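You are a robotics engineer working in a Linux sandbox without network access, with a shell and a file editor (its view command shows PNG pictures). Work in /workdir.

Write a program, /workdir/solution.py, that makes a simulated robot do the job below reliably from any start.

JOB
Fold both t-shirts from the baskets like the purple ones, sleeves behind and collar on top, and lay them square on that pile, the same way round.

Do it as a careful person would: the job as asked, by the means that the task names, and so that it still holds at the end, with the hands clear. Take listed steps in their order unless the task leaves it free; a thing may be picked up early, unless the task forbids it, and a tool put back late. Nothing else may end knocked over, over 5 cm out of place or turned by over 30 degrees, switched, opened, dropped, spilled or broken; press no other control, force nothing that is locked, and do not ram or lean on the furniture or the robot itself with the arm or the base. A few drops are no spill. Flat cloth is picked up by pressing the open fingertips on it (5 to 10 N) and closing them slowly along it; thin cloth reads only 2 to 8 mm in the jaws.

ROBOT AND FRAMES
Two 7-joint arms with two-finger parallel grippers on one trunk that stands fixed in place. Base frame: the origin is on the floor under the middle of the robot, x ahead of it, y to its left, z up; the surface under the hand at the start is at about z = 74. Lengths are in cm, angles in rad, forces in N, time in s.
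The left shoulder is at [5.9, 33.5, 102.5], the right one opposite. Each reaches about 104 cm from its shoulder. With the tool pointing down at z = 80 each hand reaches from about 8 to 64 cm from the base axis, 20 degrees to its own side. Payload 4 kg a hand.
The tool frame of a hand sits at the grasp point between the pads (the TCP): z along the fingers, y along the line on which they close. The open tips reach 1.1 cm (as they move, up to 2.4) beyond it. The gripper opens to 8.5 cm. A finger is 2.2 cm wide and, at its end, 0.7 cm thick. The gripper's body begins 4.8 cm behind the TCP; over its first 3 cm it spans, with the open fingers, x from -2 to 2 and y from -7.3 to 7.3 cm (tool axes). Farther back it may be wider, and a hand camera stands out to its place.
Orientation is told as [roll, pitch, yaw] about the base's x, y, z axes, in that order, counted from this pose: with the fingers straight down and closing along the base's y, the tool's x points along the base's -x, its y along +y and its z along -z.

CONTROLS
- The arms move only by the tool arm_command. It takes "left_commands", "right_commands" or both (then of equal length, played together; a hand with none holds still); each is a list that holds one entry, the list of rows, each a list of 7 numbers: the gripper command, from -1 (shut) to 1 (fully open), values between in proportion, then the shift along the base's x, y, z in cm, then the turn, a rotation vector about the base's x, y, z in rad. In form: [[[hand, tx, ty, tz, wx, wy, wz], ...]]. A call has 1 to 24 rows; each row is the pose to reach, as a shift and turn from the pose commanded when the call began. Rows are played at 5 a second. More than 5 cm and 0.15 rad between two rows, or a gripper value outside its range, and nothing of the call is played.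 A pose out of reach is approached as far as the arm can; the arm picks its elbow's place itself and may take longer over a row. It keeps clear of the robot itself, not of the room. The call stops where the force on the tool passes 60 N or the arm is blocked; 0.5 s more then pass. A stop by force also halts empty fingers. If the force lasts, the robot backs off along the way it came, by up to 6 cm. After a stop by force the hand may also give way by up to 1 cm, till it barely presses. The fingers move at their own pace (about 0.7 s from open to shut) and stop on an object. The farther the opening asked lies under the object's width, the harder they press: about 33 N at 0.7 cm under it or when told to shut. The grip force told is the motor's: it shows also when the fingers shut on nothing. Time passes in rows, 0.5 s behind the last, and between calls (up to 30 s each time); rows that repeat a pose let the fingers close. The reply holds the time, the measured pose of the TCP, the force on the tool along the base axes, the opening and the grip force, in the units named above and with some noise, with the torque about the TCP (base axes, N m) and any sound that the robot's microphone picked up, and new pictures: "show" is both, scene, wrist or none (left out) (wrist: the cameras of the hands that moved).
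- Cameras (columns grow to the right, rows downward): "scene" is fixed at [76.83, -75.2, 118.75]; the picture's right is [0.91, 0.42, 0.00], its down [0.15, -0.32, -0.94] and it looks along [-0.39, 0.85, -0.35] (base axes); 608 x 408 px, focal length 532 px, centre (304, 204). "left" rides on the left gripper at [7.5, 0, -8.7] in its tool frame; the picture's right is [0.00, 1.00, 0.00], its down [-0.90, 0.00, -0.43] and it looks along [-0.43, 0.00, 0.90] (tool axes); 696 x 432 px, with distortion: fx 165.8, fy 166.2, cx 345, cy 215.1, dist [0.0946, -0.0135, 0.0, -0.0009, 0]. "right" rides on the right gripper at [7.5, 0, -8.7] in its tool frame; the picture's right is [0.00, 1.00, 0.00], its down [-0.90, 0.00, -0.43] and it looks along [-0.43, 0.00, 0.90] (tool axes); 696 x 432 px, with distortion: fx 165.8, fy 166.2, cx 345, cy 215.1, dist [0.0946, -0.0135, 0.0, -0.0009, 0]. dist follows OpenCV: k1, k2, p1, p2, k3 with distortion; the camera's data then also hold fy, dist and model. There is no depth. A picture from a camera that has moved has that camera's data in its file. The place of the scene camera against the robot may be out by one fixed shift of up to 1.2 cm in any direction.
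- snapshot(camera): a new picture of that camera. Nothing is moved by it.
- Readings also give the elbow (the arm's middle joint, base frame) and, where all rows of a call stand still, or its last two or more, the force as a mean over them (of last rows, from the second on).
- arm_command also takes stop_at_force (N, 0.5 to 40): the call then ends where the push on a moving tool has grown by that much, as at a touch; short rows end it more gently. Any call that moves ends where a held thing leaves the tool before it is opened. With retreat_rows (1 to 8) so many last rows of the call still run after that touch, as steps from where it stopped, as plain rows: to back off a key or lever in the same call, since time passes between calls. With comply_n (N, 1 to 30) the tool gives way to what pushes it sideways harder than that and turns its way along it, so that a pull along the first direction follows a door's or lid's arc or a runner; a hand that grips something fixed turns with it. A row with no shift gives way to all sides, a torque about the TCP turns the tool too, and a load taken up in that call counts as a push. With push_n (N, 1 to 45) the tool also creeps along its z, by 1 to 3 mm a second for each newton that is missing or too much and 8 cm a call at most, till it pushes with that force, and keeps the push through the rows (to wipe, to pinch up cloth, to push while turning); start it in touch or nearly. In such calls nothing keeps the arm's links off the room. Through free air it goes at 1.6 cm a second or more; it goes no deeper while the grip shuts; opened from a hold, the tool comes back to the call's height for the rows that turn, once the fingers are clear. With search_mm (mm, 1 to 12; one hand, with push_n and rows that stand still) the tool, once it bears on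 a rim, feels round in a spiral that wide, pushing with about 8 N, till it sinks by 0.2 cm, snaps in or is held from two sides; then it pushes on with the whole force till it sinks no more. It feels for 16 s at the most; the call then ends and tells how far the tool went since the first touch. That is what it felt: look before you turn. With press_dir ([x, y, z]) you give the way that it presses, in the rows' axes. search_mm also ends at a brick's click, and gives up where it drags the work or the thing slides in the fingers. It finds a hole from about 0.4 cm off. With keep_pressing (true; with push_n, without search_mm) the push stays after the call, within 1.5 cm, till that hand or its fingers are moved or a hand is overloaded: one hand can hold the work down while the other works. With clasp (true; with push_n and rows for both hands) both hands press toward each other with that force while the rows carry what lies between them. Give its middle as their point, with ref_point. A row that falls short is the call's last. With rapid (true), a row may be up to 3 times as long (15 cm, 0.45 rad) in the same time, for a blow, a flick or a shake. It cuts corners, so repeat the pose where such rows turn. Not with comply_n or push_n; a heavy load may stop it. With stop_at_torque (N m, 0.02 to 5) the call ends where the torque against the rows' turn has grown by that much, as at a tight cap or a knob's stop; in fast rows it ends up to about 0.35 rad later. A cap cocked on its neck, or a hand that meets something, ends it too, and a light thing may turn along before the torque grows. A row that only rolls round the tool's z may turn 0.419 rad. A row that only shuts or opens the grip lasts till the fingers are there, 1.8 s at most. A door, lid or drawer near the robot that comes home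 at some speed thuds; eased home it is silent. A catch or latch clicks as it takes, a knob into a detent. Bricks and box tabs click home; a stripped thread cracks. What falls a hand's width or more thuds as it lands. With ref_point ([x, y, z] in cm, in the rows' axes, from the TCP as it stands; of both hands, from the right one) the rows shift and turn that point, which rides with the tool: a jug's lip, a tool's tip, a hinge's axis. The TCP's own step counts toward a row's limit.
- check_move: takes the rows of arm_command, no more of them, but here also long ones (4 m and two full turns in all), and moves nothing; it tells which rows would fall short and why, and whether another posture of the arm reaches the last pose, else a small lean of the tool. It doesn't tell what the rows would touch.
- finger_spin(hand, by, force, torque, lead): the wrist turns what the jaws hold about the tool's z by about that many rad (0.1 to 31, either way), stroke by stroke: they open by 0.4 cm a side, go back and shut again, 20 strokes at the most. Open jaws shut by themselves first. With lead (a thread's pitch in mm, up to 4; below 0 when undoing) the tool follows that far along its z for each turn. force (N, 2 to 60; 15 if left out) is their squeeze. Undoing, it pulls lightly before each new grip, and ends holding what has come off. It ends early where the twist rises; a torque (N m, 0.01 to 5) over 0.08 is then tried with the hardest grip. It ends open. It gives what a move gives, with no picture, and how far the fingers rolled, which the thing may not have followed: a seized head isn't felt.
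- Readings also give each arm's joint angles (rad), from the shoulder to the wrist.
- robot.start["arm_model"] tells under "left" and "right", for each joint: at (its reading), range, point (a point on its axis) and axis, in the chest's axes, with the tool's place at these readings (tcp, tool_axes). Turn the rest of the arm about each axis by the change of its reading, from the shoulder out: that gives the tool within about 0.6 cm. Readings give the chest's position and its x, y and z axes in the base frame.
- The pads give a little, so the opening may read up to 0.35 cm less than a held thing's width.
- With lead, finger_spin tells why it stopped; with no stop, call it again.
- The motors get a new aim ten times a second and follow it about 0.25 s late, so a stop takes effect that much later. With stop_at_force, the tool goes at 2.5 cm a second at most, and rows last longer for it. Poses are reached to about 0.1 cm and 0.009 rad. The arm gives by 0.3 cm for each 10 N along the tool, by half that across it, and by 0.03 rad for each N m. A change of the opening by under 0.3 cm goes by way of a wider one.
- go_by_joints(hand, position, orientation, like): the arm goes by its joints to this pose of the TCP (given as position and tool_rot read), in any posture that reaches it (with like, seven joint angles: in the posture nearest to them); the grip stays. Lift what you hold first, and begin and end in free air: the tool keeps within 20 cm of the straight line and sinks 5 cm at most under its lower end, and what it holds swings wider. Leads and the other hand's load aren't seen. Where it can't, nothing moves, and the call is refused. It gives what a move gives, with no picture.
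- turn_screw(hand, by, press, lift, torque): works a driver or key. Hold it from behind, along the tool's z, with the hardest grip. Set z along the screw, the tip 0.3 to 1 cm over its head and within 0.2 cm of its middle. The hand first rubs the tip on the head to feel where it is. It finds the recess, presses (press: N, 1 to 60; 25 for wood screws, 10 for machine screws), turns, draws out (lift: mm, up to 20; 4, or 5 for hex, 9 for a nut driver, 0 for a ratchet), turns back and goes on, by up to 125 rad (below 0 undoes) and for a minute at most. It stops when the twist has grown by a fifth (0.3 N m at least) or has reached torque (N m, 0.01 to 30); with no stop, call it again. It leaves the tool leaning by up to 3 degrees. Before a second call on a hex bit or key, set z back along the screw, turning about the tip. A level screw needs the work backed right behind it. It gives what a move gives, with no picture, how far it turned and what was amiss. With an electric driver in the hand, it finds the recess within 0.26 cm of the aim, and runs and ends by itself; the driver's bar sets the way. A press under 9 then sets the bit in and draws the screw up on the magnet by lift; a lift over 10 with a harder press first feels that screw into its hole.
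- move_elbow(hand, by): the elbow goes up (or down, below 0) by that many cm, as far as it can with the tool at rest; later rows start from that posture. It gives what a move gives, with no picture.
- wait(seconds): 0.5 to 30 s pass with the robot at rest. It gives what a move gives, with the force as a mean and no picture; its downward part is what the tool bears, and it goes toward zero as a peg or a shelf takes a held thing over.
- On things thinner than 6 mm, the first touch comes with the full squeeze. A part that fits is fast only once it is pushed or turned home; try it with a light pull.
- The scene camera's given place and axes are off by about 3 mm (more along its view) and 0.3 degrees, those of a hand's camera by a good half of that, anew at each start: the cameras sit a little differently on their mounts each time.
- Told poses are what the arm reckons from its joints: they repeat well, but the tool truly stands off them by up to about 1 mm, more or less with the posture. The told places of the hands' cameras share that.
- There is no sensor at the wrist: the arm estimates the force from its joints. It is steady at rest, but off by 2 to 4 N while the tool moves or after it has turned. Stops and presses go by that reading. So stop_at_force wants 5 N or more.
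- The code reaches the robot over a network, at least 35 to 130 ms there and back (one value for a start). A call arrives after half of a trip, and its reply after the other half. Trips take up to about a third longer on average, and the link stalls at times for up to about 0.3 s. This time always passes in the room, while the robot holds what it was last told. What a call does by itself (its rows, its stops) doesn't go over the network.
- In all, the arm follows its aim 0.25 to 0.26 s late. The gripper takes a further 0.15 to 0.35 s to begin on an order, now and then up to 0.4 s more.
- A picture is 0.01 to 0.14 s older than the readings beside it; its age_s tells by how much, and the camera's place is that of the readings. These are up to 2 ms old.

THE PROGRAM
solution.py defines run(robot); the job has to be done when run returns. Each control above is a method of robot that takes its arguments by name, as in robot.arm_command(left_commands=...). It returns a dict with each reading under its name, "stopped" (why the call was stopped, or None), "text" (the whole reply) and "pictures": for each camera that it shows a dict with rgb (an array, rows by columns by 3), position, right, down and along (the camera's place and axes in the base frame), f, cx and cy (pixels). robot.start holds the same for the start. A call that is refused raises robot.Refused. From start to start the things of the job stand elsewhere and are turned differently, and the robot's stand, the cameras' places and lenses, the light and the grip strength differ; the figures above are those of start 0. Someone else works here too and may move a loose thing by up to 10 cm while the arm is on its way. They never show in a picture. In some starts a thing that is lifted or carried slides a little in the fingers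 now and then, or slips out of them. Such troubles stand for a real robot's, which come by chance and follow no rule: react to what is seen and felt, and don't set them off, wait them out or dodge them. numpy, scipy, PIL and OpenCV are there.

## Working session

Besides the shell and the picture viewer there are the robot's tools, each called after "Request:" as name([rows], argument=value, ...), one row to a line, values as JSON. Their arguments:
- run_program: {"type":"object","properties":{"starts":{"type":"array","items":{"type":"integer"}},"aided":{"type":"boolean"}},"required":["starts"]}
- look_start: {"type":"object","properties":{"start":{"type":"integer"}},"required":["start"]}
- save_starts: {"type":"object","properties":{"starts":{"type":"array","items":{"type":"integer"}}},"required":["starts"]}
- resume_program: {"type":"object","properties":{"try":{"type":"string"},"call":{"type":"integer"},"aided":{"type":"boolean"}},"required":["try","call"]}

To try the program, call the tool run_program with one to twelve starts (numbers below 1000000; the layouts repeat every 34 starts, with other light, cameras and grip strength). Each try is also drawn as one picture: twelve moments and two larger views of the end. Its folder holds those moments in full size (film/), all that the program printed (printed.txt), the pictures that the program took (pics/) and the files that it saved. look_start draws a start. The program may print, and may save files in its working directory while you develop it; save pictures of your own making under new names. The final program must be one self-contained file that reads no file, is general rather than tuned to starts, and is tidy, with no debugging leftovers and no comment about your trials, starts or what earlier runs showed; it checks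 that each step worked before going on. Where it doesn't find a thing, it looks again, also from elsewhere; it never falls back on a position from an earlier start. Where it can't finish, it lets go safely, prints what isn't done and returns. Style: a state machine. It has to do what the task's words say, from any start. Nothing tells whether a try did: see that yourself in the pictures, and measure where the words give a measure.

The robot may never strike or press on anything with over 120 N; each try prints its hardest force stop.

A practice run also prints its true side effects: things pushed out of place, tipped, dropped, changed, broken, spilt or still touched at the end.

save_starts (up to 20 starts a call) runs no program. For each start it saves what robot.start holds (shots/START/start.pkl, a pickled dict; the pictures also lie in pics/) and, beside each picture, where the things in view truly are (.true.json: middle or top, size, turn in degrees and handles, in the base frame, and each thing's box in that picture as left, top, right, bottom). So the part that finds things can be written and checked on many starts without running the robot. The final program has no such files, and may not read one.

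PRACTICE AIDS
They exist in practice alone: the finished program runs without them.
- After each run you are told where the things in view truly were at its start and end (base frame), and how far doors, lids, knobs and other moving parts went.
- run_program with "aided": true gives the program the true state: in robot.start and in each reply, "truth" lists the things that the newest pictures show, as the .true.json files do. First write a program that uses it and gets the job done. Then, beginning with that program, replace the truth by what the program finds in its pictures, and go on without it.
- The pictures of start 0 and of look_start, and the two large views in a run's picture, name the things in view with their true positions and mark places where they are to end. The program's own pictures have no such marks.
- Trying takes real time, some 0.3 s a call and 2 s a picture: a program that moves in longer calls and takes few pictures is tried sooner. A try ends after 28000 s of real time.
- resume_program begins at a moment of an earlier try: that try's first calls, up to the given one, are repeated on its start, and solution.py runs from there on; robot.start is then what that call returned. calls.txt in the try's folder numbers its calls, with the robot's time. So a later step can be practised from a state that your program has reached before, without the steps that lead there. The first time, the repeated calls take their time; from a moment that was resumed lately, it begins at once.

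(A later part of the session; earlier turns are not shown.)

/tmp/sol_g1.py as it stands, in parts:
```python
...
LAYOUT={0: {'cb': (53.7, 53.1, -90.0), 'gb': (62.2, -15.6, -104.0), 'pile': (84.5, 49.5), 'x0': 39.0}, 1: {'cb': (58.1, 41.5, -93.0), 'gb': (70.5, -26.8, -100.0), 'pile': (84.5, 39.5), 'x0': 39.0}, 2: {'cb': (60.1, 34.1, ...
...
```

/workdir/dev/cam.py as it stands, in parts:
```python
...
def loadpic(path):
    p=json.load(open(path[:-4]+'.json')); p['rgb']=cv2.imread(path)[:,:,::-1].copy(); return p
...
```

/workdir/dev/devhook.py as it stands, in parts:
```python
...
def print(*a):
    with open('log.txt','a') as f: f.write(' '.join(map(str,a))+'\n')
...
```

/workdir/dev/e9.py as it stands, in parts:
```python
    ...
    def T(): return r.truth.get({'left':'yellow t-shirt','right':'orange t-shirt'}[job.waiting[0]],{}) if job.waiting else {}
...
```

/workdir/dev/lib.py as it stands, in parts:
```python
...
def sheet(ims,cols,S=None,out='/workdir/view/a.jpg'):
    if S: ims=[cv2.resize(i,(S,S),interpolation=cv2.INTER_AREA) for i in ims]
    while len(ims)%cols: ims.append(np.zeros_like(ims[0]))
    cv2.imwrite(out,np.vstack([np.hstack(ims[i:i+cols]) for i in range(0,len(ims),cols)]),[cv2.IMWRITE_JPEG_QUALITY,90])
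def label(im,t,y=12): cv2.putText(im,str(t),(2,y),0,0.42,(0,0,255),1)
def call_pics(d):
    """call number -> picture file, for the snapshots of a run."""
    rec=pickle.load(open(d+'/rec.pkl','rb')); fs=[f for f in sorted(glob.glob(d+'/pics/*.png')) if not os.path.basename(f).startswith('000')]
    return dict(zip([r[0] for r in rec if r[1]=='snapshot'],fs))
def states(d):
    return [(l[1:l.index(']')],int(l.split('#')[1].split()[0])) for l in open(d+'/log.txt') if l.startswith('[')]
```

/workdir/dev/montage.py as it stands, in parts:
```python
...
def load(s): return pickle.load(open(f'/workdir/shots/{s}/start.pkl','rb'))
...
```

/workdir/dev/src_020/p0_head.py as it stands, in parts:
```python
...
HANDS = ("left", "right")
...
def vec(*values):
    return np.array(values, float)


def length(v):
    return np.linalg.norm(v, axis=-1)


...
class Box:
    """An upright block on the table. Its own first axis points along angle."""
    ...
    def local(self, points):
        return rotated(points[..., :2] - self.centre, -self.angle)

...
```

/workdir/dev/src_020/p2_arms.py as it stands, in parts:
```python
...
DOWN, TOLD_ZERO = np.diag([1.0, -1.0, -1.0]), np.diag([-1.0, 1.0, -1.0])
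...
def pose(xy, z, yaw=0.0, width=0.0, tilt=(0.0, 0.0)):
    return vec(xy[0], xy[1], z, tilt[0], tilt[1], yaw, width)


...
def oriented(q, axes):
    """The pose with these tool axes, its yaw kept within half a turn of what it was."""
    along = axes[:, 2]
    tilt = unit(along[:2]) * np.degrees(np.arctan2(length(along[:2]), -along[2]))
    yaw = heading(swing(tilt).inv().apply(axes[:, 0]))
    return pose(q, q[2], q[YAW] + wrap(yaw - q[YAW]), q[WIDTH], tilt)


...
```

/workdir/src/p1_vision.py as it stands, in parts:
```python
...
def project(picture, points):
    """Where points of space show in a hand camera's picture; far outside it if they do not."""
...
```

```bash
cd /workdir/runs; for s in 552 561 550; do echo == $s; grep -n "pile [0-9]\|^\[\(stack\|fetch\|return\|check_st\|end\|next\)\|!!" 021_start$s/log.txt | cut -c1-190 | tail -32; done
```

```text
== 552
54:   pile 187 False top 81.2 exp [89.2 62.2] 1.1 est [89.2 62.2] 1.1 true [([90.4, 62.0], 3.0), ([89.4, 61.6], 6.0)]
55:   pile 191 True top 81.2 exp [89.2 62.2] 1.1 est [89.3 62.6] 1.6 true [([90.4, 62.0], 3.0), ([89.4, 61.6], 6.0)]
56:   pile 194 True top 81.2 exp [89.3 62.6] 1.6 est [89.4 62.5] 1.6 true [([90.4, 62.0], 3.0), ([89.4, 61.6], 6.0)]
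57:[next_shirt] #194 t=419.1 real=2859 | [62.1, 69.7, 106.1] F[-0.7, -0.2, -0.9] w8.51 | [54.8, 28.2, 105.7] F[-1.6, -0.5, -2.6] w8.51
80:[fetch_pile] #262 t=601.8 real=4355 | [53.2, 40.4, 103.2] F[0.0, 2.3, 0.4] w8.51 | [50.5, 15.2, 102.9] F[-1.7, -0.6, -1.1] w8.32
81:   pile 265 True top 81.2 exp [89.4 62.5] 1.6 est [89.3 62.4] 1.6 true [([90.4, 62.0], 3.0), ([89.4, 61.6], 6.0)]
82:   pile 270 True top 81.2 exp [88.6 54.4] 1.5 est [89.7 54.6] 9.0 true [([90.7, 54.6], 10.0), ([89.8, 53.5], 13.0)]
83:   pile 273 True top 81.2 exp [89.  46.4] 3.0 est [89.5 46.6] 5.5 true [([90.6, 46.3], 4.0), ([89.6, 45.1], 6.0)]
84:   pile 276 True top 81.2 exp [88.3 38.5] 2.3 est [89.  38.5] 2.8 true [([89.9, 38.2], 3.0), ([88.9, 37.1], 5.0)]
85:   pile 279 True top 81.2 exp [88.8 30.4] 1.8 est [88.8 30.6] 4.3 true [([89.8, 30.3], 3.0), ([88.7, 29.3], 6.0)]
86:   pile 282 True top 81.2 exp [88.9 22.6] 2.1 est [88.7 23. ] 1.6 true [([89.7, 22.4], 0.0), ([88.7, 21.6], 4.0)]
87:   pile 285 True top 81.2 exp [89.2 15.9] 1.5 est [89.6 16.3] 1.5 true [([90.4, 16.0], 3.0), ([89.4, 15.0], 6.0)]
88:   pile 289 True top 81.2 exp [89.6 16.3] 1.5 est [89.3 16.4] 1.5 true [([90.4, 16.0], 3.0), ([89.4, 15.0], 6.0)]
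89:[stack] #289 t=651.3 real=5907 | [62.5, 41.4, 105.8] F[-0.2, -0.7, -2.5] w8.51 | [62.6, -8.6, 105.8] F[-1.0, -0.2, 2.3] w8.32
91:[check_stack] #297 t=677.7 real=6484 | [74.9, 21.3, 92.0] F[0.8, 0.9, -1.4] w3.53 | [75.0, 10.1, 92.2] F[1.5, 1.3, 0.3] w3.53
94:[return_pile] #302 t=682.9 real=6512 | [75.5, 27.5, 109.5] F[1.3, 1.3, -1.6] w8.51 | [72.6, -1.3, 109.2] F[0.8, 0.7, 0.8] w8.48
95:   pile 306 True top 84.2 exp [89.3 16.4] 1.5 est [89.4 16.1] 5.0 true [([90.4, 16.0], 3.0), ([89.4, 15.0], 6.0)]
96:   pile 311 False top 84.2 exp [90.7 24.3] 2.2 est [90.7 24.3] 2.2 true [([91.2, 23.5], -2.0), ([90.5, 23.7], 1.0)]
97:   pile 316 True top 84.2 exp [90.7 24.3] 2.2 est [90.6 24.4] -1.3 true [([91.2, 23.5], -2.0), ([90.5, 23.7], 1.0)]
98:   pile 321 False top 84.2 exp [89.2 32.4] 0.9 est [89.2 32.4] 0.9 true [([90.5, 32.1], 1.0), ([89.5, 32.0], 4.0)]
99:   pile 325 True top 84.2 exp [89.2 32.4] 0.9 est [89.3 32.8] 1.4 true [([90.5, 32.1], 1.0), ([89.5, 32.0], 4.0)]
100:   pile 330 False top 84.2 exp [89.6 40.8] 1.5 est [89.6 40.8] 1.5 true [([90.7, 40.4], 0.0), ([89.9, 40.3], 3.0)]
101:   pile 334 True top 84.2 exp [89.6 40.8] 1.5 est [89.9 41. ] 0.5 true [([90.7, 40.4], 0.0), ([89.9, 40.3], 3.0)]
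102:   pile 339 False top 84.2 exp [89.5 49. ] 1.3 est [89.5 49. ] 1.3 true [([90.5, 48.7], 1.0), ([89.6, 48.5], 3.0)]
103:   pile 343 True top 84.2 exp [89.5 49. ] 1.3 est [89.4 49.1] 1.3 true [([90.5, 48.7], 1.0), ([89.6, 48.5], 3.0)]
104:   pile 348 False top 84.2 exp [89.3 57.1] 1.5 est [89.3 57.1] 1.5 true [([90.4, 56.7], 0.0), ([89.7, 56.6], 3.0)]
105:   pile 353 True top 84.2 exp [89.3 57.1] 1.5 est [89.4 57.2] -0.0 true [([90.4, 56.7], 0.0), ([89.7, 56.6], 3.0)]
106:   pile 358 False top 84.2 exp [89.2 65.2] 1.2 est [89.2 65.2] 1.2 true [([90.5, 64.8], 1.0), ([89.6, 64.6], 4.0)]
107:   pile 362 True top 84.2 exp [89.2 65.2] 1.2 est [89.3 65.6] 1.7 true [([90.5, 64.8], 1.0), ([89.5, 64.6], 4.0)]
108:   pile 365 True top 84.2 exp [89.3 65.6] 1.7 est [89.4 65.5] 0.2 true [([90.5, 64.8], 1.0), ([89.5, 64.6], 4.0)]
109:[next_shirt] #365 t=819.2 real=7525 | [62.0, 69.5, 106.1] F[-2.0, 1.2, -0.1] w8.51 | [53.5, 29.2, 105.6] F[0.3, -2.1, -2.2] w8.48
111:[end] #365 t=819.2 real=7525 | [62.0, 69.5, 106.1] F[-2.0, 1.2, -0.1] w8.51 | [53.5, 29.2, 105.6] F[0.3, -2.1, -2.2] w8.48
== 561
46:   pile 152 True top 81.2 exp [89.1 33.6] -0.3 est [90.2 34. ] -1.8 true [([91.3, 33.0], -3.0), ([90.3, 33.2], 0.0)]
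47:   pile 157 False top 81.2 exp [89.1 42. ] -0.4 est [89.1 42. ] -0.4 true [([91.0, 41.4], -3.0), ([90.0, 41.5], 0.0)]
48:   pile 161 True top 81.2 exp [89.1 42. ] -0.4 est [89.7 42.4] 1.6 true [([91.0, 41.4], -3.0), ([90.0, 41.6], 0.0)]
49:   pile 166 False top 81.2 exp [88.9 50.4] 0.3 est [88.9 50.4] 0.3 true [([91.2, 49.2], -8.0), ([90.3, 49.9], -6.0)]
50:   pile 170 True top 81.2 exp [88.9 50.4] 0.3 est [90.  50.5] -7.7 true [([91.2, 49.2], -8.0), ([90.3, 49.9], -6.0)]
51:   pile 173 True top 81.2 exp [90.  50.5] -7.7 est [89.9 50.6] -7.7 true [([91.2, 49.2], -8.0), ([90.3, 49.9], -6.0)]
52:[next_shirt] #173 t=374.6 real=2869 | [63.0, 59.3, 106.0] F[0.3, 1.6, -4.4] w8.53 | [60.7, 23.2, 105.8] F[2.6, -0.4, 0.6] w8.53
75:[fetch_pile] #243 t=560.1 real=4461 | [53.5, 31.7, 103.2] F[4.3, 1.1, 1.4] w8.53 | [53.6, 9.7, 103.2] F[3.5, 1.1, 1.3] w8.32
76:   pile 246 True top 81.2 exp [89.9 50.6] -7.7 est [90.  50.5] -7.2 true [([91.2, 49.2], -8.0), ([90.3, 49.9], -6.0)]
77:   pile 251 True top 81.2 exp [91.  42.3] -1.4 est [91.7 43.2] 4.1 true [([92.8, 43.4], 4.0), ([91.9, 42.5], 6.0)]
78:   pile 254 True top 81.2 exp [90.3 35.1] 0.8 est [91.2 35.7] 1.3 true [([92.3, 35.5], 3.0), ([91.3, 34.6], 5.0)]
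79:   pile 257 True top 81.2 exp [89.5 27.6] 0.3 est [90.4 27.8] 5.8 true [([91.4, 28.1], 5.0), ([90.5, 27.0], 7.0)]
80:   pile 260 True top 81.2 exp [89.3 19.7] 1.2 est [89.7 20.1] 1.7 true [([90.8, 20.0], 1.0), ([89.7, 19.1], 4.0)]
81:   pile 263 True top 81.2 exp [88.8 16. ] 0.3 est [89.2 16.4] 1.3 true [([90.1, 16.2], 0.0), ([89.1, 15.4], 3.0)]
82:   pile 268 True top 81.2 exp [89.2 16.4] 1.3 est [89.1 16.6] -1.2 true [([90.1, 16.2], 0.0), ([89.1, 15.4], 3.0)]
83:[stack] #268 t=607.4 real=5952 | [62.2, 41.3, 105.9] F[1.0, 0.1, 1.2] w8.53 | [62.1, -8.7, 105.9] F[1.4, -2.6, -0.3] w8.32
85:[check_stack] #276 t=633.8 real=6571 | [74.1, 22.1, 92.0] F[-1.4, 0.4, -0.6] w3.51 | [73.9, 10.7, 92.1] F[-3.2, -2.3, -2.4] w3.48
88:[return_pile] #281 t=649.9 real=6633 | [75.3, 27.6, 109.4] F[1.5, 1.9, 0.6] w8.53 | [72.4, -1.2, 109.3] F[-1.4, 0.4, -3.6] w8.53
89:   pile 285 True top 84.2 exp [89.1 16.6] -1.2 est [89.2 16.5] -0.2 true [([90.1, 16.2], 0.0), ([89.1, 15.4], 3.0)]
90:   pile 290 False top 84.2 exp [88.9 24.5] -0.0 est [88.9 24.5] -0.0 true [([90.0, 24.0], -1.0), ([89.2, 23.9], 1.0)]
91:   pile 295 True top 84.2 exp [88.9 24.5] -0.0 est [89.3 24.6] -1.0 true [([90.0, 24.0], -1.0), ([89.2, 23.9], 1.0)]
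92:   pile 300 False top 84.2 exp [88.7 32.6] -0.2 est [88.7 32.6] -0.2 true [([89.8, 32.1], -2.0), ([89.0, 32.1], 1.0)]
93:   pile 304 True top 84.2 exp [88.7 32.6] -0.2 est [89.1 32.7] -1.2 true [([89.8, 32.1], -2.0), ([89.0, 32.1], 1.0)]
94:   pile 309 False top 84.2 exp [88.8 40.7] -0.2 est [88.8 40.7] -0.2 true [([89.7, 40.2], -1.0), ([89.0, 40.2], 1.0)]
95:   pile 313 True top 84.2 exp [88.8 40.7] -0.2 est [88.8 40.8] -0.2 true [([89.7, 40.2], -1.0), ([89.0, 40.2], 1.0)]
96:   pile 318 False top 84.2 exp [88.8 48.8] -0.0 est [88.8 48.8] -0.0 true [([90.0, 48.2], -3.0), ([89.3, 48.3], -1.0)]
97:   pile 322 True top 84.2 exp [88.8 48.8] -0.0 est [89.4 48.9] -3.0 true [([90.0, 48.2], -3.0), ([89.3, 48.3], -1.0)]
98:   pile 327 False top 84.2 exp [88.8 54.9] -0.6 est [88.8 54.9] -0.6 true [([89.8, 54.6], -1.0), ([89.1, 54.5], 1.0)]
99:   pile 332 True top 84.2 exp [88.8 54.9] -0.6 est [89.1 55.1] -0.6 true [([89.8, 54.6], -1.0), ([89.1, 54.5], 1.0)]
100:   pile 336 True top 84.2 exp [89.1 55.1] -0.6 est [89.  55.2] -3.1 true [([89.8, 54.6], -1.0), ([89.1, 54.5], 1.0)]
101:[next_shirt] #336 t=761.8 real=7536 | [62.0, 59.2, 106.0] F[0.8, 1.2, -2.7] w8.48 | [58.0, 25.6, 105.8] F[0.4, -0.3, -0.8] w8.53
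103:[end] #336 t=761.8 real=7536 | [62.0, 59.2, 106.0] F[0.8, 1.2, -2.7] w8.48 | [58.0, 25.6, 105.8] F[0.4, -0.3, -0.8] w8.53
== 550
54:   pile 172 True top 78.2 exp [89.6 29.9] 3.3 est [90.3 30.5] 2.3 true [([92.5, 30.3], 2.0), ([91.3, 29.7], 5.0)]
55:   pile 175 True top 78.2 exp [89.5 22.5] 1.7 est [90.9 23.6] 7.2 true [([92.8, 23.8], 7.0), ([91.7, 22.9], 10.0)]
56:   pile 178 True top 78.2 exp [90.  16.6] 2.6 est [90.9 17.5] 5.6 true [([93.0, 17.6], 5.0), ([91.9, 17.0], 7.0)]
57:   pile 183 True top 78.2 exp [90.9 17.5] 5.6 est [91.5 17.1] 7.1 true [([93.0, 17.6], 5.0), ([91.9, 16.9], 7.0)]
58:   pile 187 True top 78.2 exp [91.5 17.1] 7.1 est [91.4 17. ] 7.6 true [([93.0, 17.6], 5.0), ([91.9, 16.9], 7.0)]
59:   pile 191 True top 78.2 exp [91.4 17. ] 7.6 est [91.5 17.1] 7.1 true [([93.0, 17.6], 5.0), ([91.9, 16.9], 7.0)]
60:[stack] #191 t=442.4 real=3784 | [64.3, 41.9, 106.0] F[-1.0, 0.5, 1.8] w8.51 | [64.4, -8.0, 105.9] F[-0.4, -0.5, 0.4] w8.51
62:[check_stack] #199 t=469.4 real=4055 | [76.7, 20.7, 89.2] F[-0.5, 0.7, 2.2] w3.55 | [78.0, 9.5, 89.1] F[-1.4, -2.0, -0.8] w3.48
65:[return_pile] #203 t=473.4 real=4064 | [77.7, 28.2, 106.4] F[-0.4, -1.1, 3.2] w8.51 | [74.8, -0.7, 106.4] F[-1.2, -0.6, -1.3] w8.51
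66:   pile 207 True top 81.2 exp [91.5 17.1] 7.1 est [91.6 17. ] 1.6 true [([93.0, 17.6], 5.0), ([91.8, 16.9], 7.0)]
67:   pile 212 False top 81.2 exp [90.5 25. ] 1.5 est [90.5 25. ] 1.5 true [([92.8, 24.8], 2.0), ([91.6, 24.6], 4.0)]
68:   pile 216 True top 81.2 exp [90.5 25. ] 1.5 est [90.9 25.3] 4.5 true [([92.8, 24.8], 2.0), ([91.6, 24.6], 4.0)]
69:   pile 221 False top 81.2 exp [90.8 33.3] 2.1 est [90.8 33.3] 2.1 true [([93.2, 31.9], -7.0), ([92.3, 32.6], -4.0)]
70:   pile 225 True top 81.2 exp [90.8 33.3] 2.1 est [91.2 33. ] -7.4 true [([93.2, 31.9], -7.0), ([92.3, 32.6], -4.0)]
71:   pile 230 False top 81.2 exp [90.2 41.2] -0.3 est [90.2 41.2] -0.3 true [([93.3, 40.6], -2.0), ([92.4, 40.8], 1.0)]
72:   pile 234 True top 81.2 exp [90.2 41.2] -0.3 est [91.7 41.3] -2.8 true [([93.3, 40.6], -2.0), ([92.4, 40.8], 1.0)]
73:   pile 239 False top 81.2 exp [90.1 49.3] 0.6 est [90.1 49.3] 0.6 true [([92.8, 48.9], 0.0), ([91.9, 48.8], 2.0)]
74:   pile 243 True top 81.2 exp [90.1 49.3] 0.6 est [91.4 49.2] -0.4 true [([92.8, 48.9], 0.0), ([91.9, 48.8], 2.0)]
75:   pile 248 False top 81.2 exp [89.5 57. ] 1.1 est [89.5 57. ] 1.1 true [([92.1, 56.7], 0.0), ([91.1, 56.6], 3.0)]
76:   pile 252 True top 81.2 exp [89.5 57. ] 1.1 est [90.8 57.1] -0.4 true [([92.1, 56.7], 0.0), ([91.1, 56.6], 3.0)]
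77:   pile 255 True top 81.2 exp [90.8 57.1] -0.4 est [90.3 57. ] 0.1 true [([92.1, 56.7], 0.0), ([91.1, 56.6], 3.0)]
78:[next_shirt] #255 t=577.4 real=4627 | [63.7, 64.3, 106.0] F[-1.2, -1.1, 0.6] w8.51 | [58.1, 25.7, 105.8] F[-0.3, 1.2, -1.2] w8.51
101:[fetch_pile] #325 t=762.0 real=7274 | [53.1, 35.4, 103.3] F[0.4, 2.1, 1.9] w8.32 | [53.2, 13.4, 103.2] F[1.7, -0.2, 0.1] w8.32
102:   pile 329 True top 81.2 exp [90.3 57. ] 0.1 est [90.3 57.1] 0.1 true [([92.1, 56.7], 0.0), ([91.1, 56.6], 3.0)]
103:   pile 334 True top 81.2 exp [89.5 49.1] 1.2 est [90.9 48.8] 5.7 true [([92.5, 48.9], 6.0), ([91.5, 48.0], 9.0)]
104:   pile 337 True top 81.2 exp [89.7 40.6] 2.3 est [90.8 40.3] 0.3 true [([92.4, 40.0], 1.0), ([91.3, 39.4], 3.0)]
105:   pile 340 True top 81.2 exp [89.6 32.3] 1.3 est [89.8 31.8] 4.8 true [([91.6, 31.8], 4.0), ([90.5, 30.9], 5.0)]
106:   pile 343 True top 81.2 exp [89.2 23.7] 2.2 est [89.6 23.6] 1.7 true [([91.2, 23.0], 1.0), ([90.1, 22.4], 2.0)]
107:   pile 346 True top 81.2 exp [89.1 16.6] 1.5 est [89.3 16.5] 1.5 true [([91.0, 16.1], 3.0), ([90.0, 15.4], 4.0)]
108:   pile 351 True top 81.2 exp [89.3 16.5] 1.5 est [89.2 16.6] 1.5 true [([91.0, 16.1], 3.0), ([90.0, 15.4], 4.0)]
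109:[stack] #351 t=810.1 real=7772 | [62.3, 41.6, 105.9] F[2.4, 0.0, 0.3] w8.51 | [62.3, -8.5, 105.9] F[0.9, 0.5, -0.3] w8.32
111:[end] #351 t=810.1 real=7772 | [62.3, 41.6, 105.9] F[2.4, 0.0, 0.3] w8.51 | [62.3, -8.5, 105.9] F[0.9, 0.5, -0.3] w8.32
```

View /workdir/view/a.jpg

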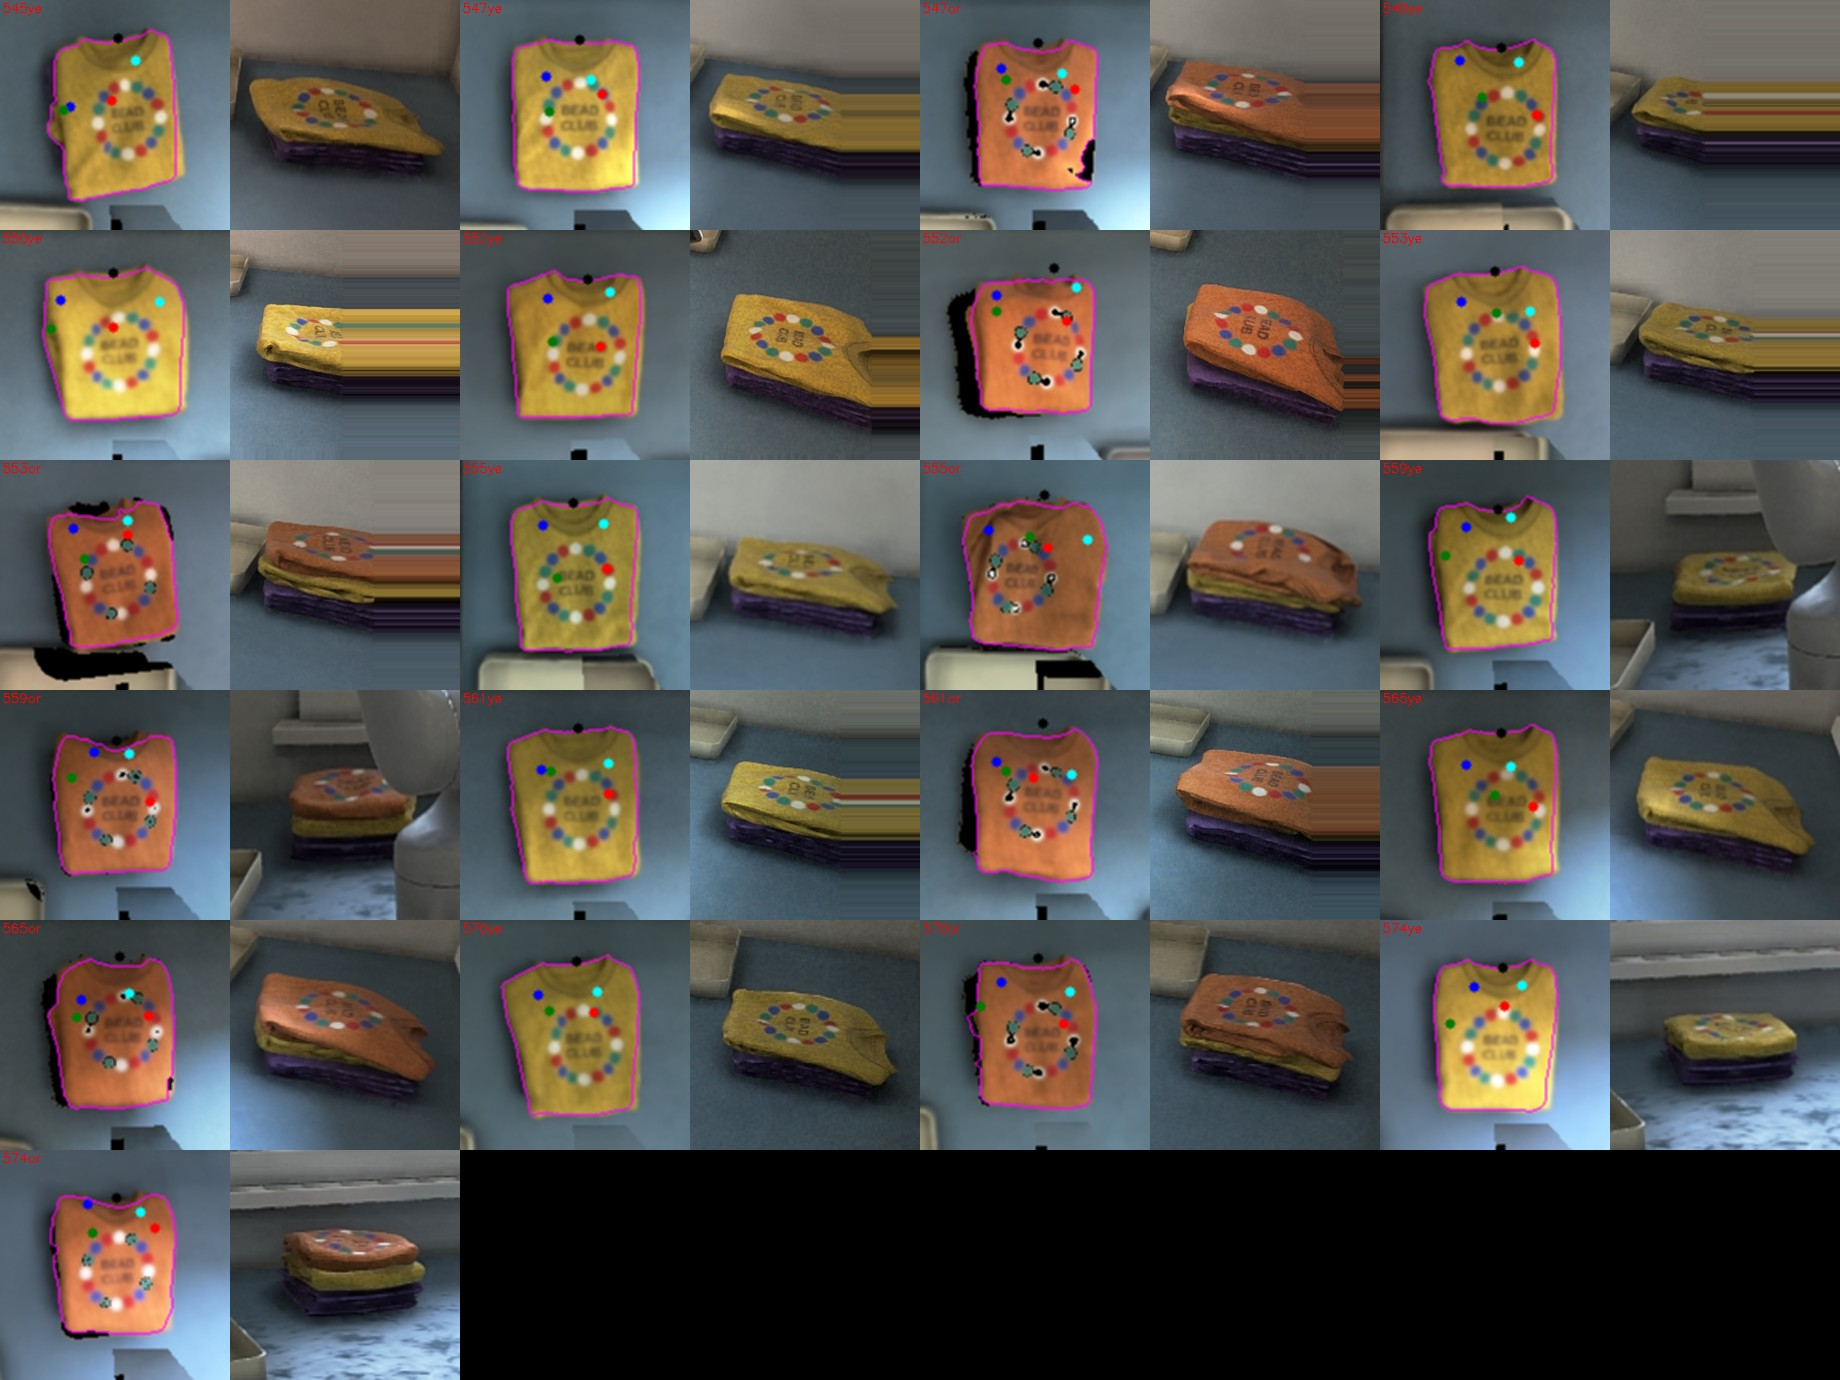

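View /workdir/runs/021_start552/film.png

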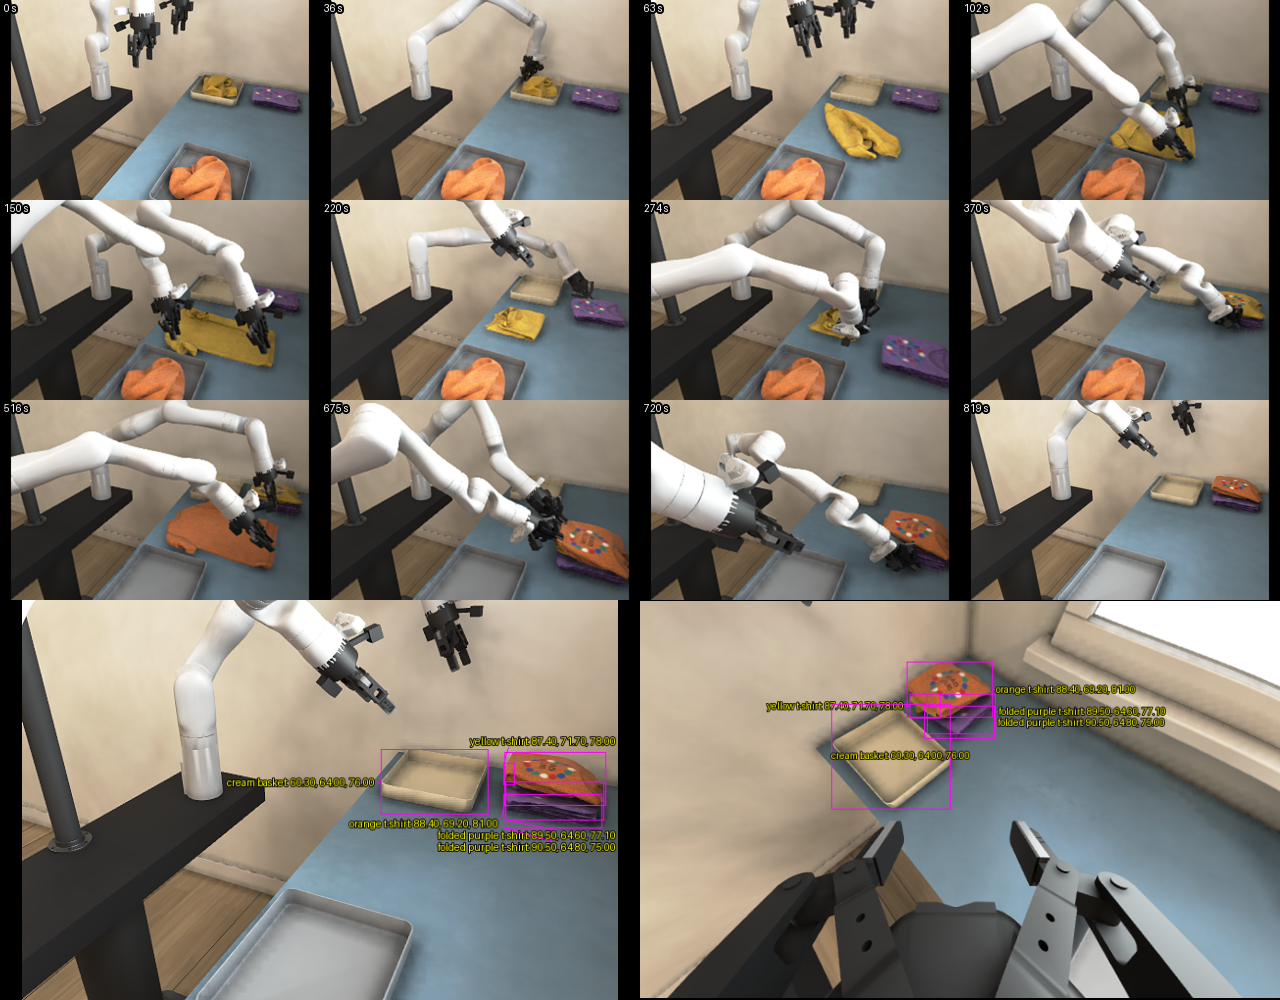

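```bash
cd /workdir/dev; cat > v33.py <<'E'
from lib import *
np.set_printoptions(linewidth=220,precision=1,suppress=True)
def trace(d,verbose):
    rec=pickle.load(open(d+'/rec.pkl','rb')); st=states(d); T={}; last=None; out=[]; push=None
    for n,k,kw,rep in rec:
        s=[x for x,m in st if m<n][-1]
        if k=='arm_command' and kw.get('stop_at_force')==25:
            h=min(HANDS,key=lambda h:rep[h+'_position'][2]); ax=Rotation.from_euler('xyz',rep[h+'_tool_rot']).as_matrix()@TOLD_ZERO
            q=oriented(pose((0,0),0),ax); push=(h[0],np.round(rep[h+'_position']),q[3:6].round(),np.round(rep[h+'_ft_force']))
        for t in rep.get('truth',[]) or []:
            nm=t['name']; nm='pile%d'%(t['centre'][2]>76) if 'purple' in nm else nm[:2]; T[nm]=(n,t)
        if k=='snapshot' and 'pile1' in T and T['pile1'][0]==n and s in('fetch_pile','return_pile','check_stack'):
            P=T['pile1'][1]; B=Box(np.array(P['centre'][:2]),P['yaw']+90); o=[]
            for c in('ye','or'):
                if c in T and T[c][1]['centre'][2]>77.6 and T[c][0]==n and length(np.array(T[c][1]['centre'][:2])-B.centre)<14: o.append(B.local(np.array(T[c][1]['centre'])))
            if o:
                cur=np.concatenate(o)
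                if verbose and (push or last is None or len(cur)!=len(last) or np.abs(cur-last).max()>0.25): print(n,s[:5],B.centre,cur,*(push or ()))
                push=None; last=cur; out.append((s,cur))
    return out
if __name__=='__main__':
    if len(sys.argv)>2:
        for s in sys.argv[2:]: print('==',s); trace(f'/workdir/runs/{sys.argv[1]}_start{s}',True)
    else:
        for d in sorted(glob.glob(f'/workdir/runs/{sys.argv[1]}_start*')):
            o=trace(d,False); two=[c for s,c in o if len(c)==4]
            if o: print(d[-3:],int(d[-3:])%34,LAYOUT[int(d[-3:])%34]['pile'],'yellow first',o[0][1][:2],'at 2nd stack',two[0] if two else None,'end',o[-1][1])
E
python3 v33.py 021; python3 v33.py 020; python3 v33.py 021 552 561 565
```

```text
545 1 (84.5, 39.5) yellow first [-2.2  0.1] at 2nd stack None end [-2.1  1.2]
547 3 (89.5, 34.5) yellow first [-1.   0.3] at 2nd stack [-1.2  1.4 -1.4  0.1] end [-1.4  3.3 -1.6  2.2]
549 5 (79.5, 34.5) yellow first [-2.   0.4] at 2nd stack None end [-2.   0.3]
550 6 (89.5, 59.5) yellow first [-1.4  0.2] at 2nd stack None end [-1.3  4.6]
552 8 (89.5, 64.5) yellow first [-1.4  0.3] at 2nd stack [-1.6  4.5 -0.9  1. ] end [-1.6  7.2 -0.8  4.7]
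553 9 (84.5, 29.5) yellow first [-1.3  0.4] at 2nd stack [-1.5  0.5 -1.2  1.3] end [-1.3  1.4 -1.   2.2]
555 11 (69.5, 34.5) yellow first [-1.1  0.3] at 2nd stack [-1.3  0.2 -0.6  0.2] end [-1.3  0.5 -0.7  0.4]
559 15 (64.5, 69.5) yellow first [-1.2 -0.1] at 2nd stack [-1.7  0.1 -0.7 -0.1] end [-1.6  0.9 -0.6  0.9]
561 17 (89.5, 54.5) yellow first [-1.1  0.2] at 2nd stack [ 0.3  3.5 -1.3  1.6] end [ 0.2  6.9 -1.3  5.8]
565 21 (89.5, 44.5) yellow first [-1.5  0.1] at 2nd stack [-1.8  1.3 -1.8  0.5] end [-2.   3.5 -1.8  2.9]
570 26 (79.5, 64.5) yellow first [-1.4  0.1] at 2nd stack [-1.7  0.7 -1.7  0.3] end [-1.8  2.4 -1.9  2.1]
574 30 (64.5, 79.5) yellow first [-1.5  0.4] at 2nd stack [-2.   0.4 -0.6 -0.3] end [-2.   2.3 -0.6  1.5]
510 0 (84.5, 49.5) yellow first [-2.2  0.1] at 2nd stack [-2.6  1.1 -2.3 -0.2] end [-2.8  3.  -2.7  1.7]
512 2 (89.5, 34.5) yellow first [-1.6  0.3] at 2nd stack [-1.8  1.2 -1.   0.8] end [-2.2  4.8 -1.4  5. ]
514 4 (69.5, 34.5) yellow first [-1.   0.5] at 2nd stack [-1.2  0.5 -0.8  0.5] end [-1.1  0.7 -0.8  0.7]
516 6 (89.5, 59.5) yellow first [-1.  -0.1] at 2nd stack None end [-1.   0.5]
517 7 (64.5, 69.5) yellow first [-1.   0.5] at 2nd stack [-1.1  0.5 -0.6  0.5] end [-1.1  1.6 -0.6  1.7]
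519 9 (84.5, 29.5) yellow first [-1.   0.5] at 2nd stack [-1.2  0.5 -0.8  0.4] end [-1.2  1.3 -0.8  1.2]
522 12 (74.5, 49.5) yellow first [-0.5  0.8] at 2nd stack [-0.8  1.3 -0.3  0.9] end [-0.7  1.9 -0.4  1.6]
526 16 (79.5, 59.5) yellow first [-1.2  0.2] at 2nd stack [-1.2  1.  -1.1  0.2] end [-1.2  2.5 -1.   1.6]
528 18 (94.5, 49.5) yellow first [-1.3 -0.3] at 2nd stack [-1.6  1.  -1.8  0.9] end [-2.5  6.7 -2.7  8.1]
533 23 (69.5, 34.5) yellow first [-1.5  0.3] at 2nd stack [-1.6  0.3 -1.6  0.9] end [-1.6  0.3 -1.6  0.9]
537 27 (89.5, 34.5) yellow first [-1.2  0.4] at 2nd stack [-0.8  1.7 -1.9  0.7] end [-1.1  3.8 -2.1  3. ]
540 30 (64.5, 79.5) yellow first [-2.3  0.2] at 2nd stack None end [-2.4  1.2]
== 552
130 check [91.1 16.1] [-1.4  0.3] l [92. 27. 77.] [ 34. -20. -87.] [2. 1. 0.]
140 retur [89.8 23.9] [-1.4  0.7] l [91. 13. 77.] [ 48.  25. -74.] [-0. -1.  1.]
149 retur [90.6 31.8] [-1.4  1.9] l [88. 21. 77.] [ 44.  25. -73.] [ 2. -2.  1.]
158 retur [90.5 40.4] [-1.5  2.1] l [89. 29. 77.] [ 39.  25. -74.] [ 1. -1. -0.]
167 retur [89.7 48.8] [-1.4  2.5] l [90. 38. 77.] [ 39.  25. -74.] [-0. -1. -1.]
176 retur [89.7 57.1] [-1.5  3.2] l [88. 46. 77.] [ 32.  25. -73.] [-0. -3.  1.]
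186 retur [89.4 61.6] [-1.5  3.4] l [89. 51. 77.] [ 35.  25. -74.] [ 1. -1.  2.]
269 fetch [89.8 53.5] [-1.4  4.2] l [87. 66. 77.] [ 58. -22. -73.] [-2.  2.  1.]
272 fetch [89.6 45.1] [-1.   4.4] l [90. 58. 77.] [ 46. -19. -72.] [0. 1. 0.]
275 fetch [88.9 37.1] [-1.1  4.4] l [89. 50. 77.] [ 43. -19. -73.] [ 1. -0. -1.]
278 fetch [88.7 29.3] [-1.2  4.3] l [88. 42. 77.] [ 37. -23. -73.] [-1.  0.  0.]
281 fetch [88.7 21.6] [-1.2  4.4] l [88. 34. 77.] [ 34. -23. -73.] [0. 2. 2.]
284 fetch [89.4 15. ] [-1.4  4.4] l [87. 27. 77.] [ 31. -23. -73.] [-0.  2. -2.]
300 check [89.4 15. ] [-1.6  4.5 -0.9  1. ]
310 retur [90.5 23.7] [-1.7  5.5 -0.9  2.4] l [87. 13. 77.] [ 44.  25. -73.] [ 0. -1.  0.]
320 retur [89.5 32. ] [-1.6  5.5 -0.8  2.4] l [90. 21. 77.] [ 45.  25. -74.] [-0. -2.  1.]
329 retur [89.9 40.3] [-1.7  6.  -0.9  2.8] l [88. 29. 77.] [ 35.  25. -74.] [ 0. -1.  1.]
338 retur [89.6 48.5] [-1.7  6.4 -0.8  3.5] l [89. 38. 77.] [ 35.  25. -74.] [-2. -2. -1.]
347 retur [89.7 56.6] [-1.7  7.  -0.9  4.3] l [88. 46. 77.] [ 32.  25. -74.] [ 1. -3.  1.]
357 retur [89.6 64.6] [-1.7  7.2 -0.9  4.7] l [89. 54. 77.] [ 33.  25. -74.] [ 0. -3.  2.]
== 561
127 check [90.6 17.4] [-1.1  0.2] l [90. 29. 77.] [ 33. -21. -88.] [0. 0. 1.]
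137 retur [90.6 25. ] [-1.1  1.2] l [89. 14. 77.] [ 45.  24. -75.] [-0.  0.  0.]
147 retur [90.3 33.2] [-1.1  1.7] l [89. 22. 77.] [ 45.  24. -75.] [ 1.  0. -1.]
156 retur [90.  41.5] [-1.2  2.4] l [89. 31. 77.] [ 39.  24. -75.] [ 2. -1.  1.]
165 retur [90.3 49.9] [-1.2  2.9] l [88. 39. 77.] [ 33.  25. -74.] [-1.  1. -2.]
250 fetch [91.9 42.5] [-1.3  3.5] l [87. 54. 77.] [ 39. -22.  58.] [-0.  2. -1.]
253 fetch [91.3 34.6] [0.5 4. ] l [91. 47. 77.] [ 45. -24.  76.] [-1.  0. -0.]
256 fetch [90.5 27. ] [0.5 3.9] l [90. 39. 77.] [ 45. -24.  75.] [ 1.  0. -1.]
259 fetch [89.7 19.1] [0.5 3.7] l [90. 31. 77.] [ 39. -23.  76.] [1. 1. 2.]
262 fetch [89.1 15.4] [0.5 3.5] l [90. 27. 77.] [ 39. -24.  75.] [ 0. -0.  0.]
279 check [89.1 15.4] [ 0.3  3.5 -1.3  1.6]
289 retur [89.2 23.9] [ 0.1  4.4 -1.5  2.6] l [88. 13. 77.] [ 45.  24. -75.] [-0. -1. -1.]
299 retur [89.  32.1] [ 0.2  5.6 -1.3  4.2] l [88. 21. 77.] [ 42.  23. -75.] [-1. -1.  0.]
308 retur [89.  40.2] [ 0.1  6.  -1.4  4.6] l [88. 29. 77.] [ 36.  24. -75.] [ 0. -0.  1.]
317 retur [89.3 48.3] [ 0.3  6.7 -1.3  5.6] l [88. 37. 77.] [ 33.  24. -75.] [-1.  0.  1.]
326 retur [89.1 54.5] [ 0.2  6.9 -1.3  5.8] l [89. 43. 77.] [ 36.  24. -76.] [-0.  0. -0.]
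== 565
127 check [90.8 16.5] [-1.5  0.1] l [91. 28. 77.] [ 31. -20. -88.] [ 0.  0. -0.]
137 retur [90.8 24.3] [-1.5  0.9] l [89. 13. 77.] [ 45.  25. -74.] [ 1. -2. -0.]
146 retur [90.8 32.3] [-1.6  1.4] l [90. 21. 77.] [ 44.  25. -74.] [-0. -2.  0.]
155 retur [90.3 40.7] [-1.5  2. ] l [90. 30. 77.] [ 39.  25. -74.] [ 0.  0. -1.]
251 fetch [90.5 34. ] [-1.7  1.7] l [88. 45. 77.] [ 43. -23.  47.] [-1.  6.  4.]
254 fetch [90.5 26.5] [-1.6  1.5] l [89. 38. 76.] [ 39. -26.  46.] [0. 0. 1.]
257 fetch [90.6 20.1] [-1.6  1.4] l [89. 31. 78.] [ 34. -26.  46.] [-0.  3.  7.]
260 fetch [90.3 15.5] [-1.7  1.3] l [90. 27. 76.] [ 36. -26.  47.] [-1.  1. -0.]
277 check [90.3 15.5] [-1.8  1.3 -1.8  0.5]
287 retur [90.6 23.9] [-1.9  2.  -1.7  1.1] l [88. 13. 77.] [ 44.  25. -74.] [ 0. -2.  0.]
296 retur [90.2 32.4] [-1.8  2.5 -1.8  1.7] l [89. 21. 77.] [ 44.  25. -74.] [ 0. -0. -0.]
305 retur [90.4 40.7] [-1.9  3.4 -1.8  2.7] l [88. 30. 77.] [ 35.  25. -73.] [-1. -4.  2.]
314 retur [90.6 44.4] [-2.   3.5 -1.8  2.9] l [89. 34. 77.] [ 34.  22. -79.] [ 0. -2.  1.]
```

```bash
cd /workdir/dev; cat > v34.py <<'E'
from lib import *
d='/workdir/runs/021_start552'; cp=call_pics(d); ims=[]
for n in sorted(cp):
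    if 134<=n<=168:
        p=loadpic(cp[n]); T=[r for r in pickle.load(open(d+'/rec.pkl','rb')) if r[0]==n][0][3]
        y={135:16,136:16,140:24,141:24,144:24,145:24,149:32,150:32,153:32,154:32,158:40,159:40,162:40,163:40}.get(n,45)
        u,v=project(p,vec(90,y-4,78)[None]); dist=length(vec(90,y,78)-p['position']); R=int(166*24/dist)
        im=cv2.resize(cv2.getRectSubPix(p['rgb'][:,:,::-1].copy(),(2*R,2*R),(float(u[0]),float(v[0]))),(360,360),interpolation=cv2.INTER_CUBIC); label(im,f'{n} '+cp[n][-9:]); ims.append(im)
sheet(ims[:15],5)
E
python3 v34.py; grep -n "" /workdir/runs/021_start552/calls.txt | sed -n 134,152p | cut -c1-250
```

```text
134:134 296.7 s go_by_joints
135:135 296.8 s snapshot
136:136 296.9 s snapshot
137:137 301.6 s arm_command
138:138 305.2 s arm_command
139:139 310.1 s arm_command
140:140 310.2 s snapshot
141:141 310.3 s snapshot
142:142 312.6 s arm_command
143:143 316.5 s arm_command
144:144 316.6 s snapshot
145:145 316.6 s snapshot
146:146 321.8 s arm_command
147:147 325.9 s arm_command
148:148 330.9 s arm_command
149:149 331.0 s snapshot
150:150 331.1 s snapshot
151:151 332.5 s arm_command
152:152 336.3 s arm_command
```

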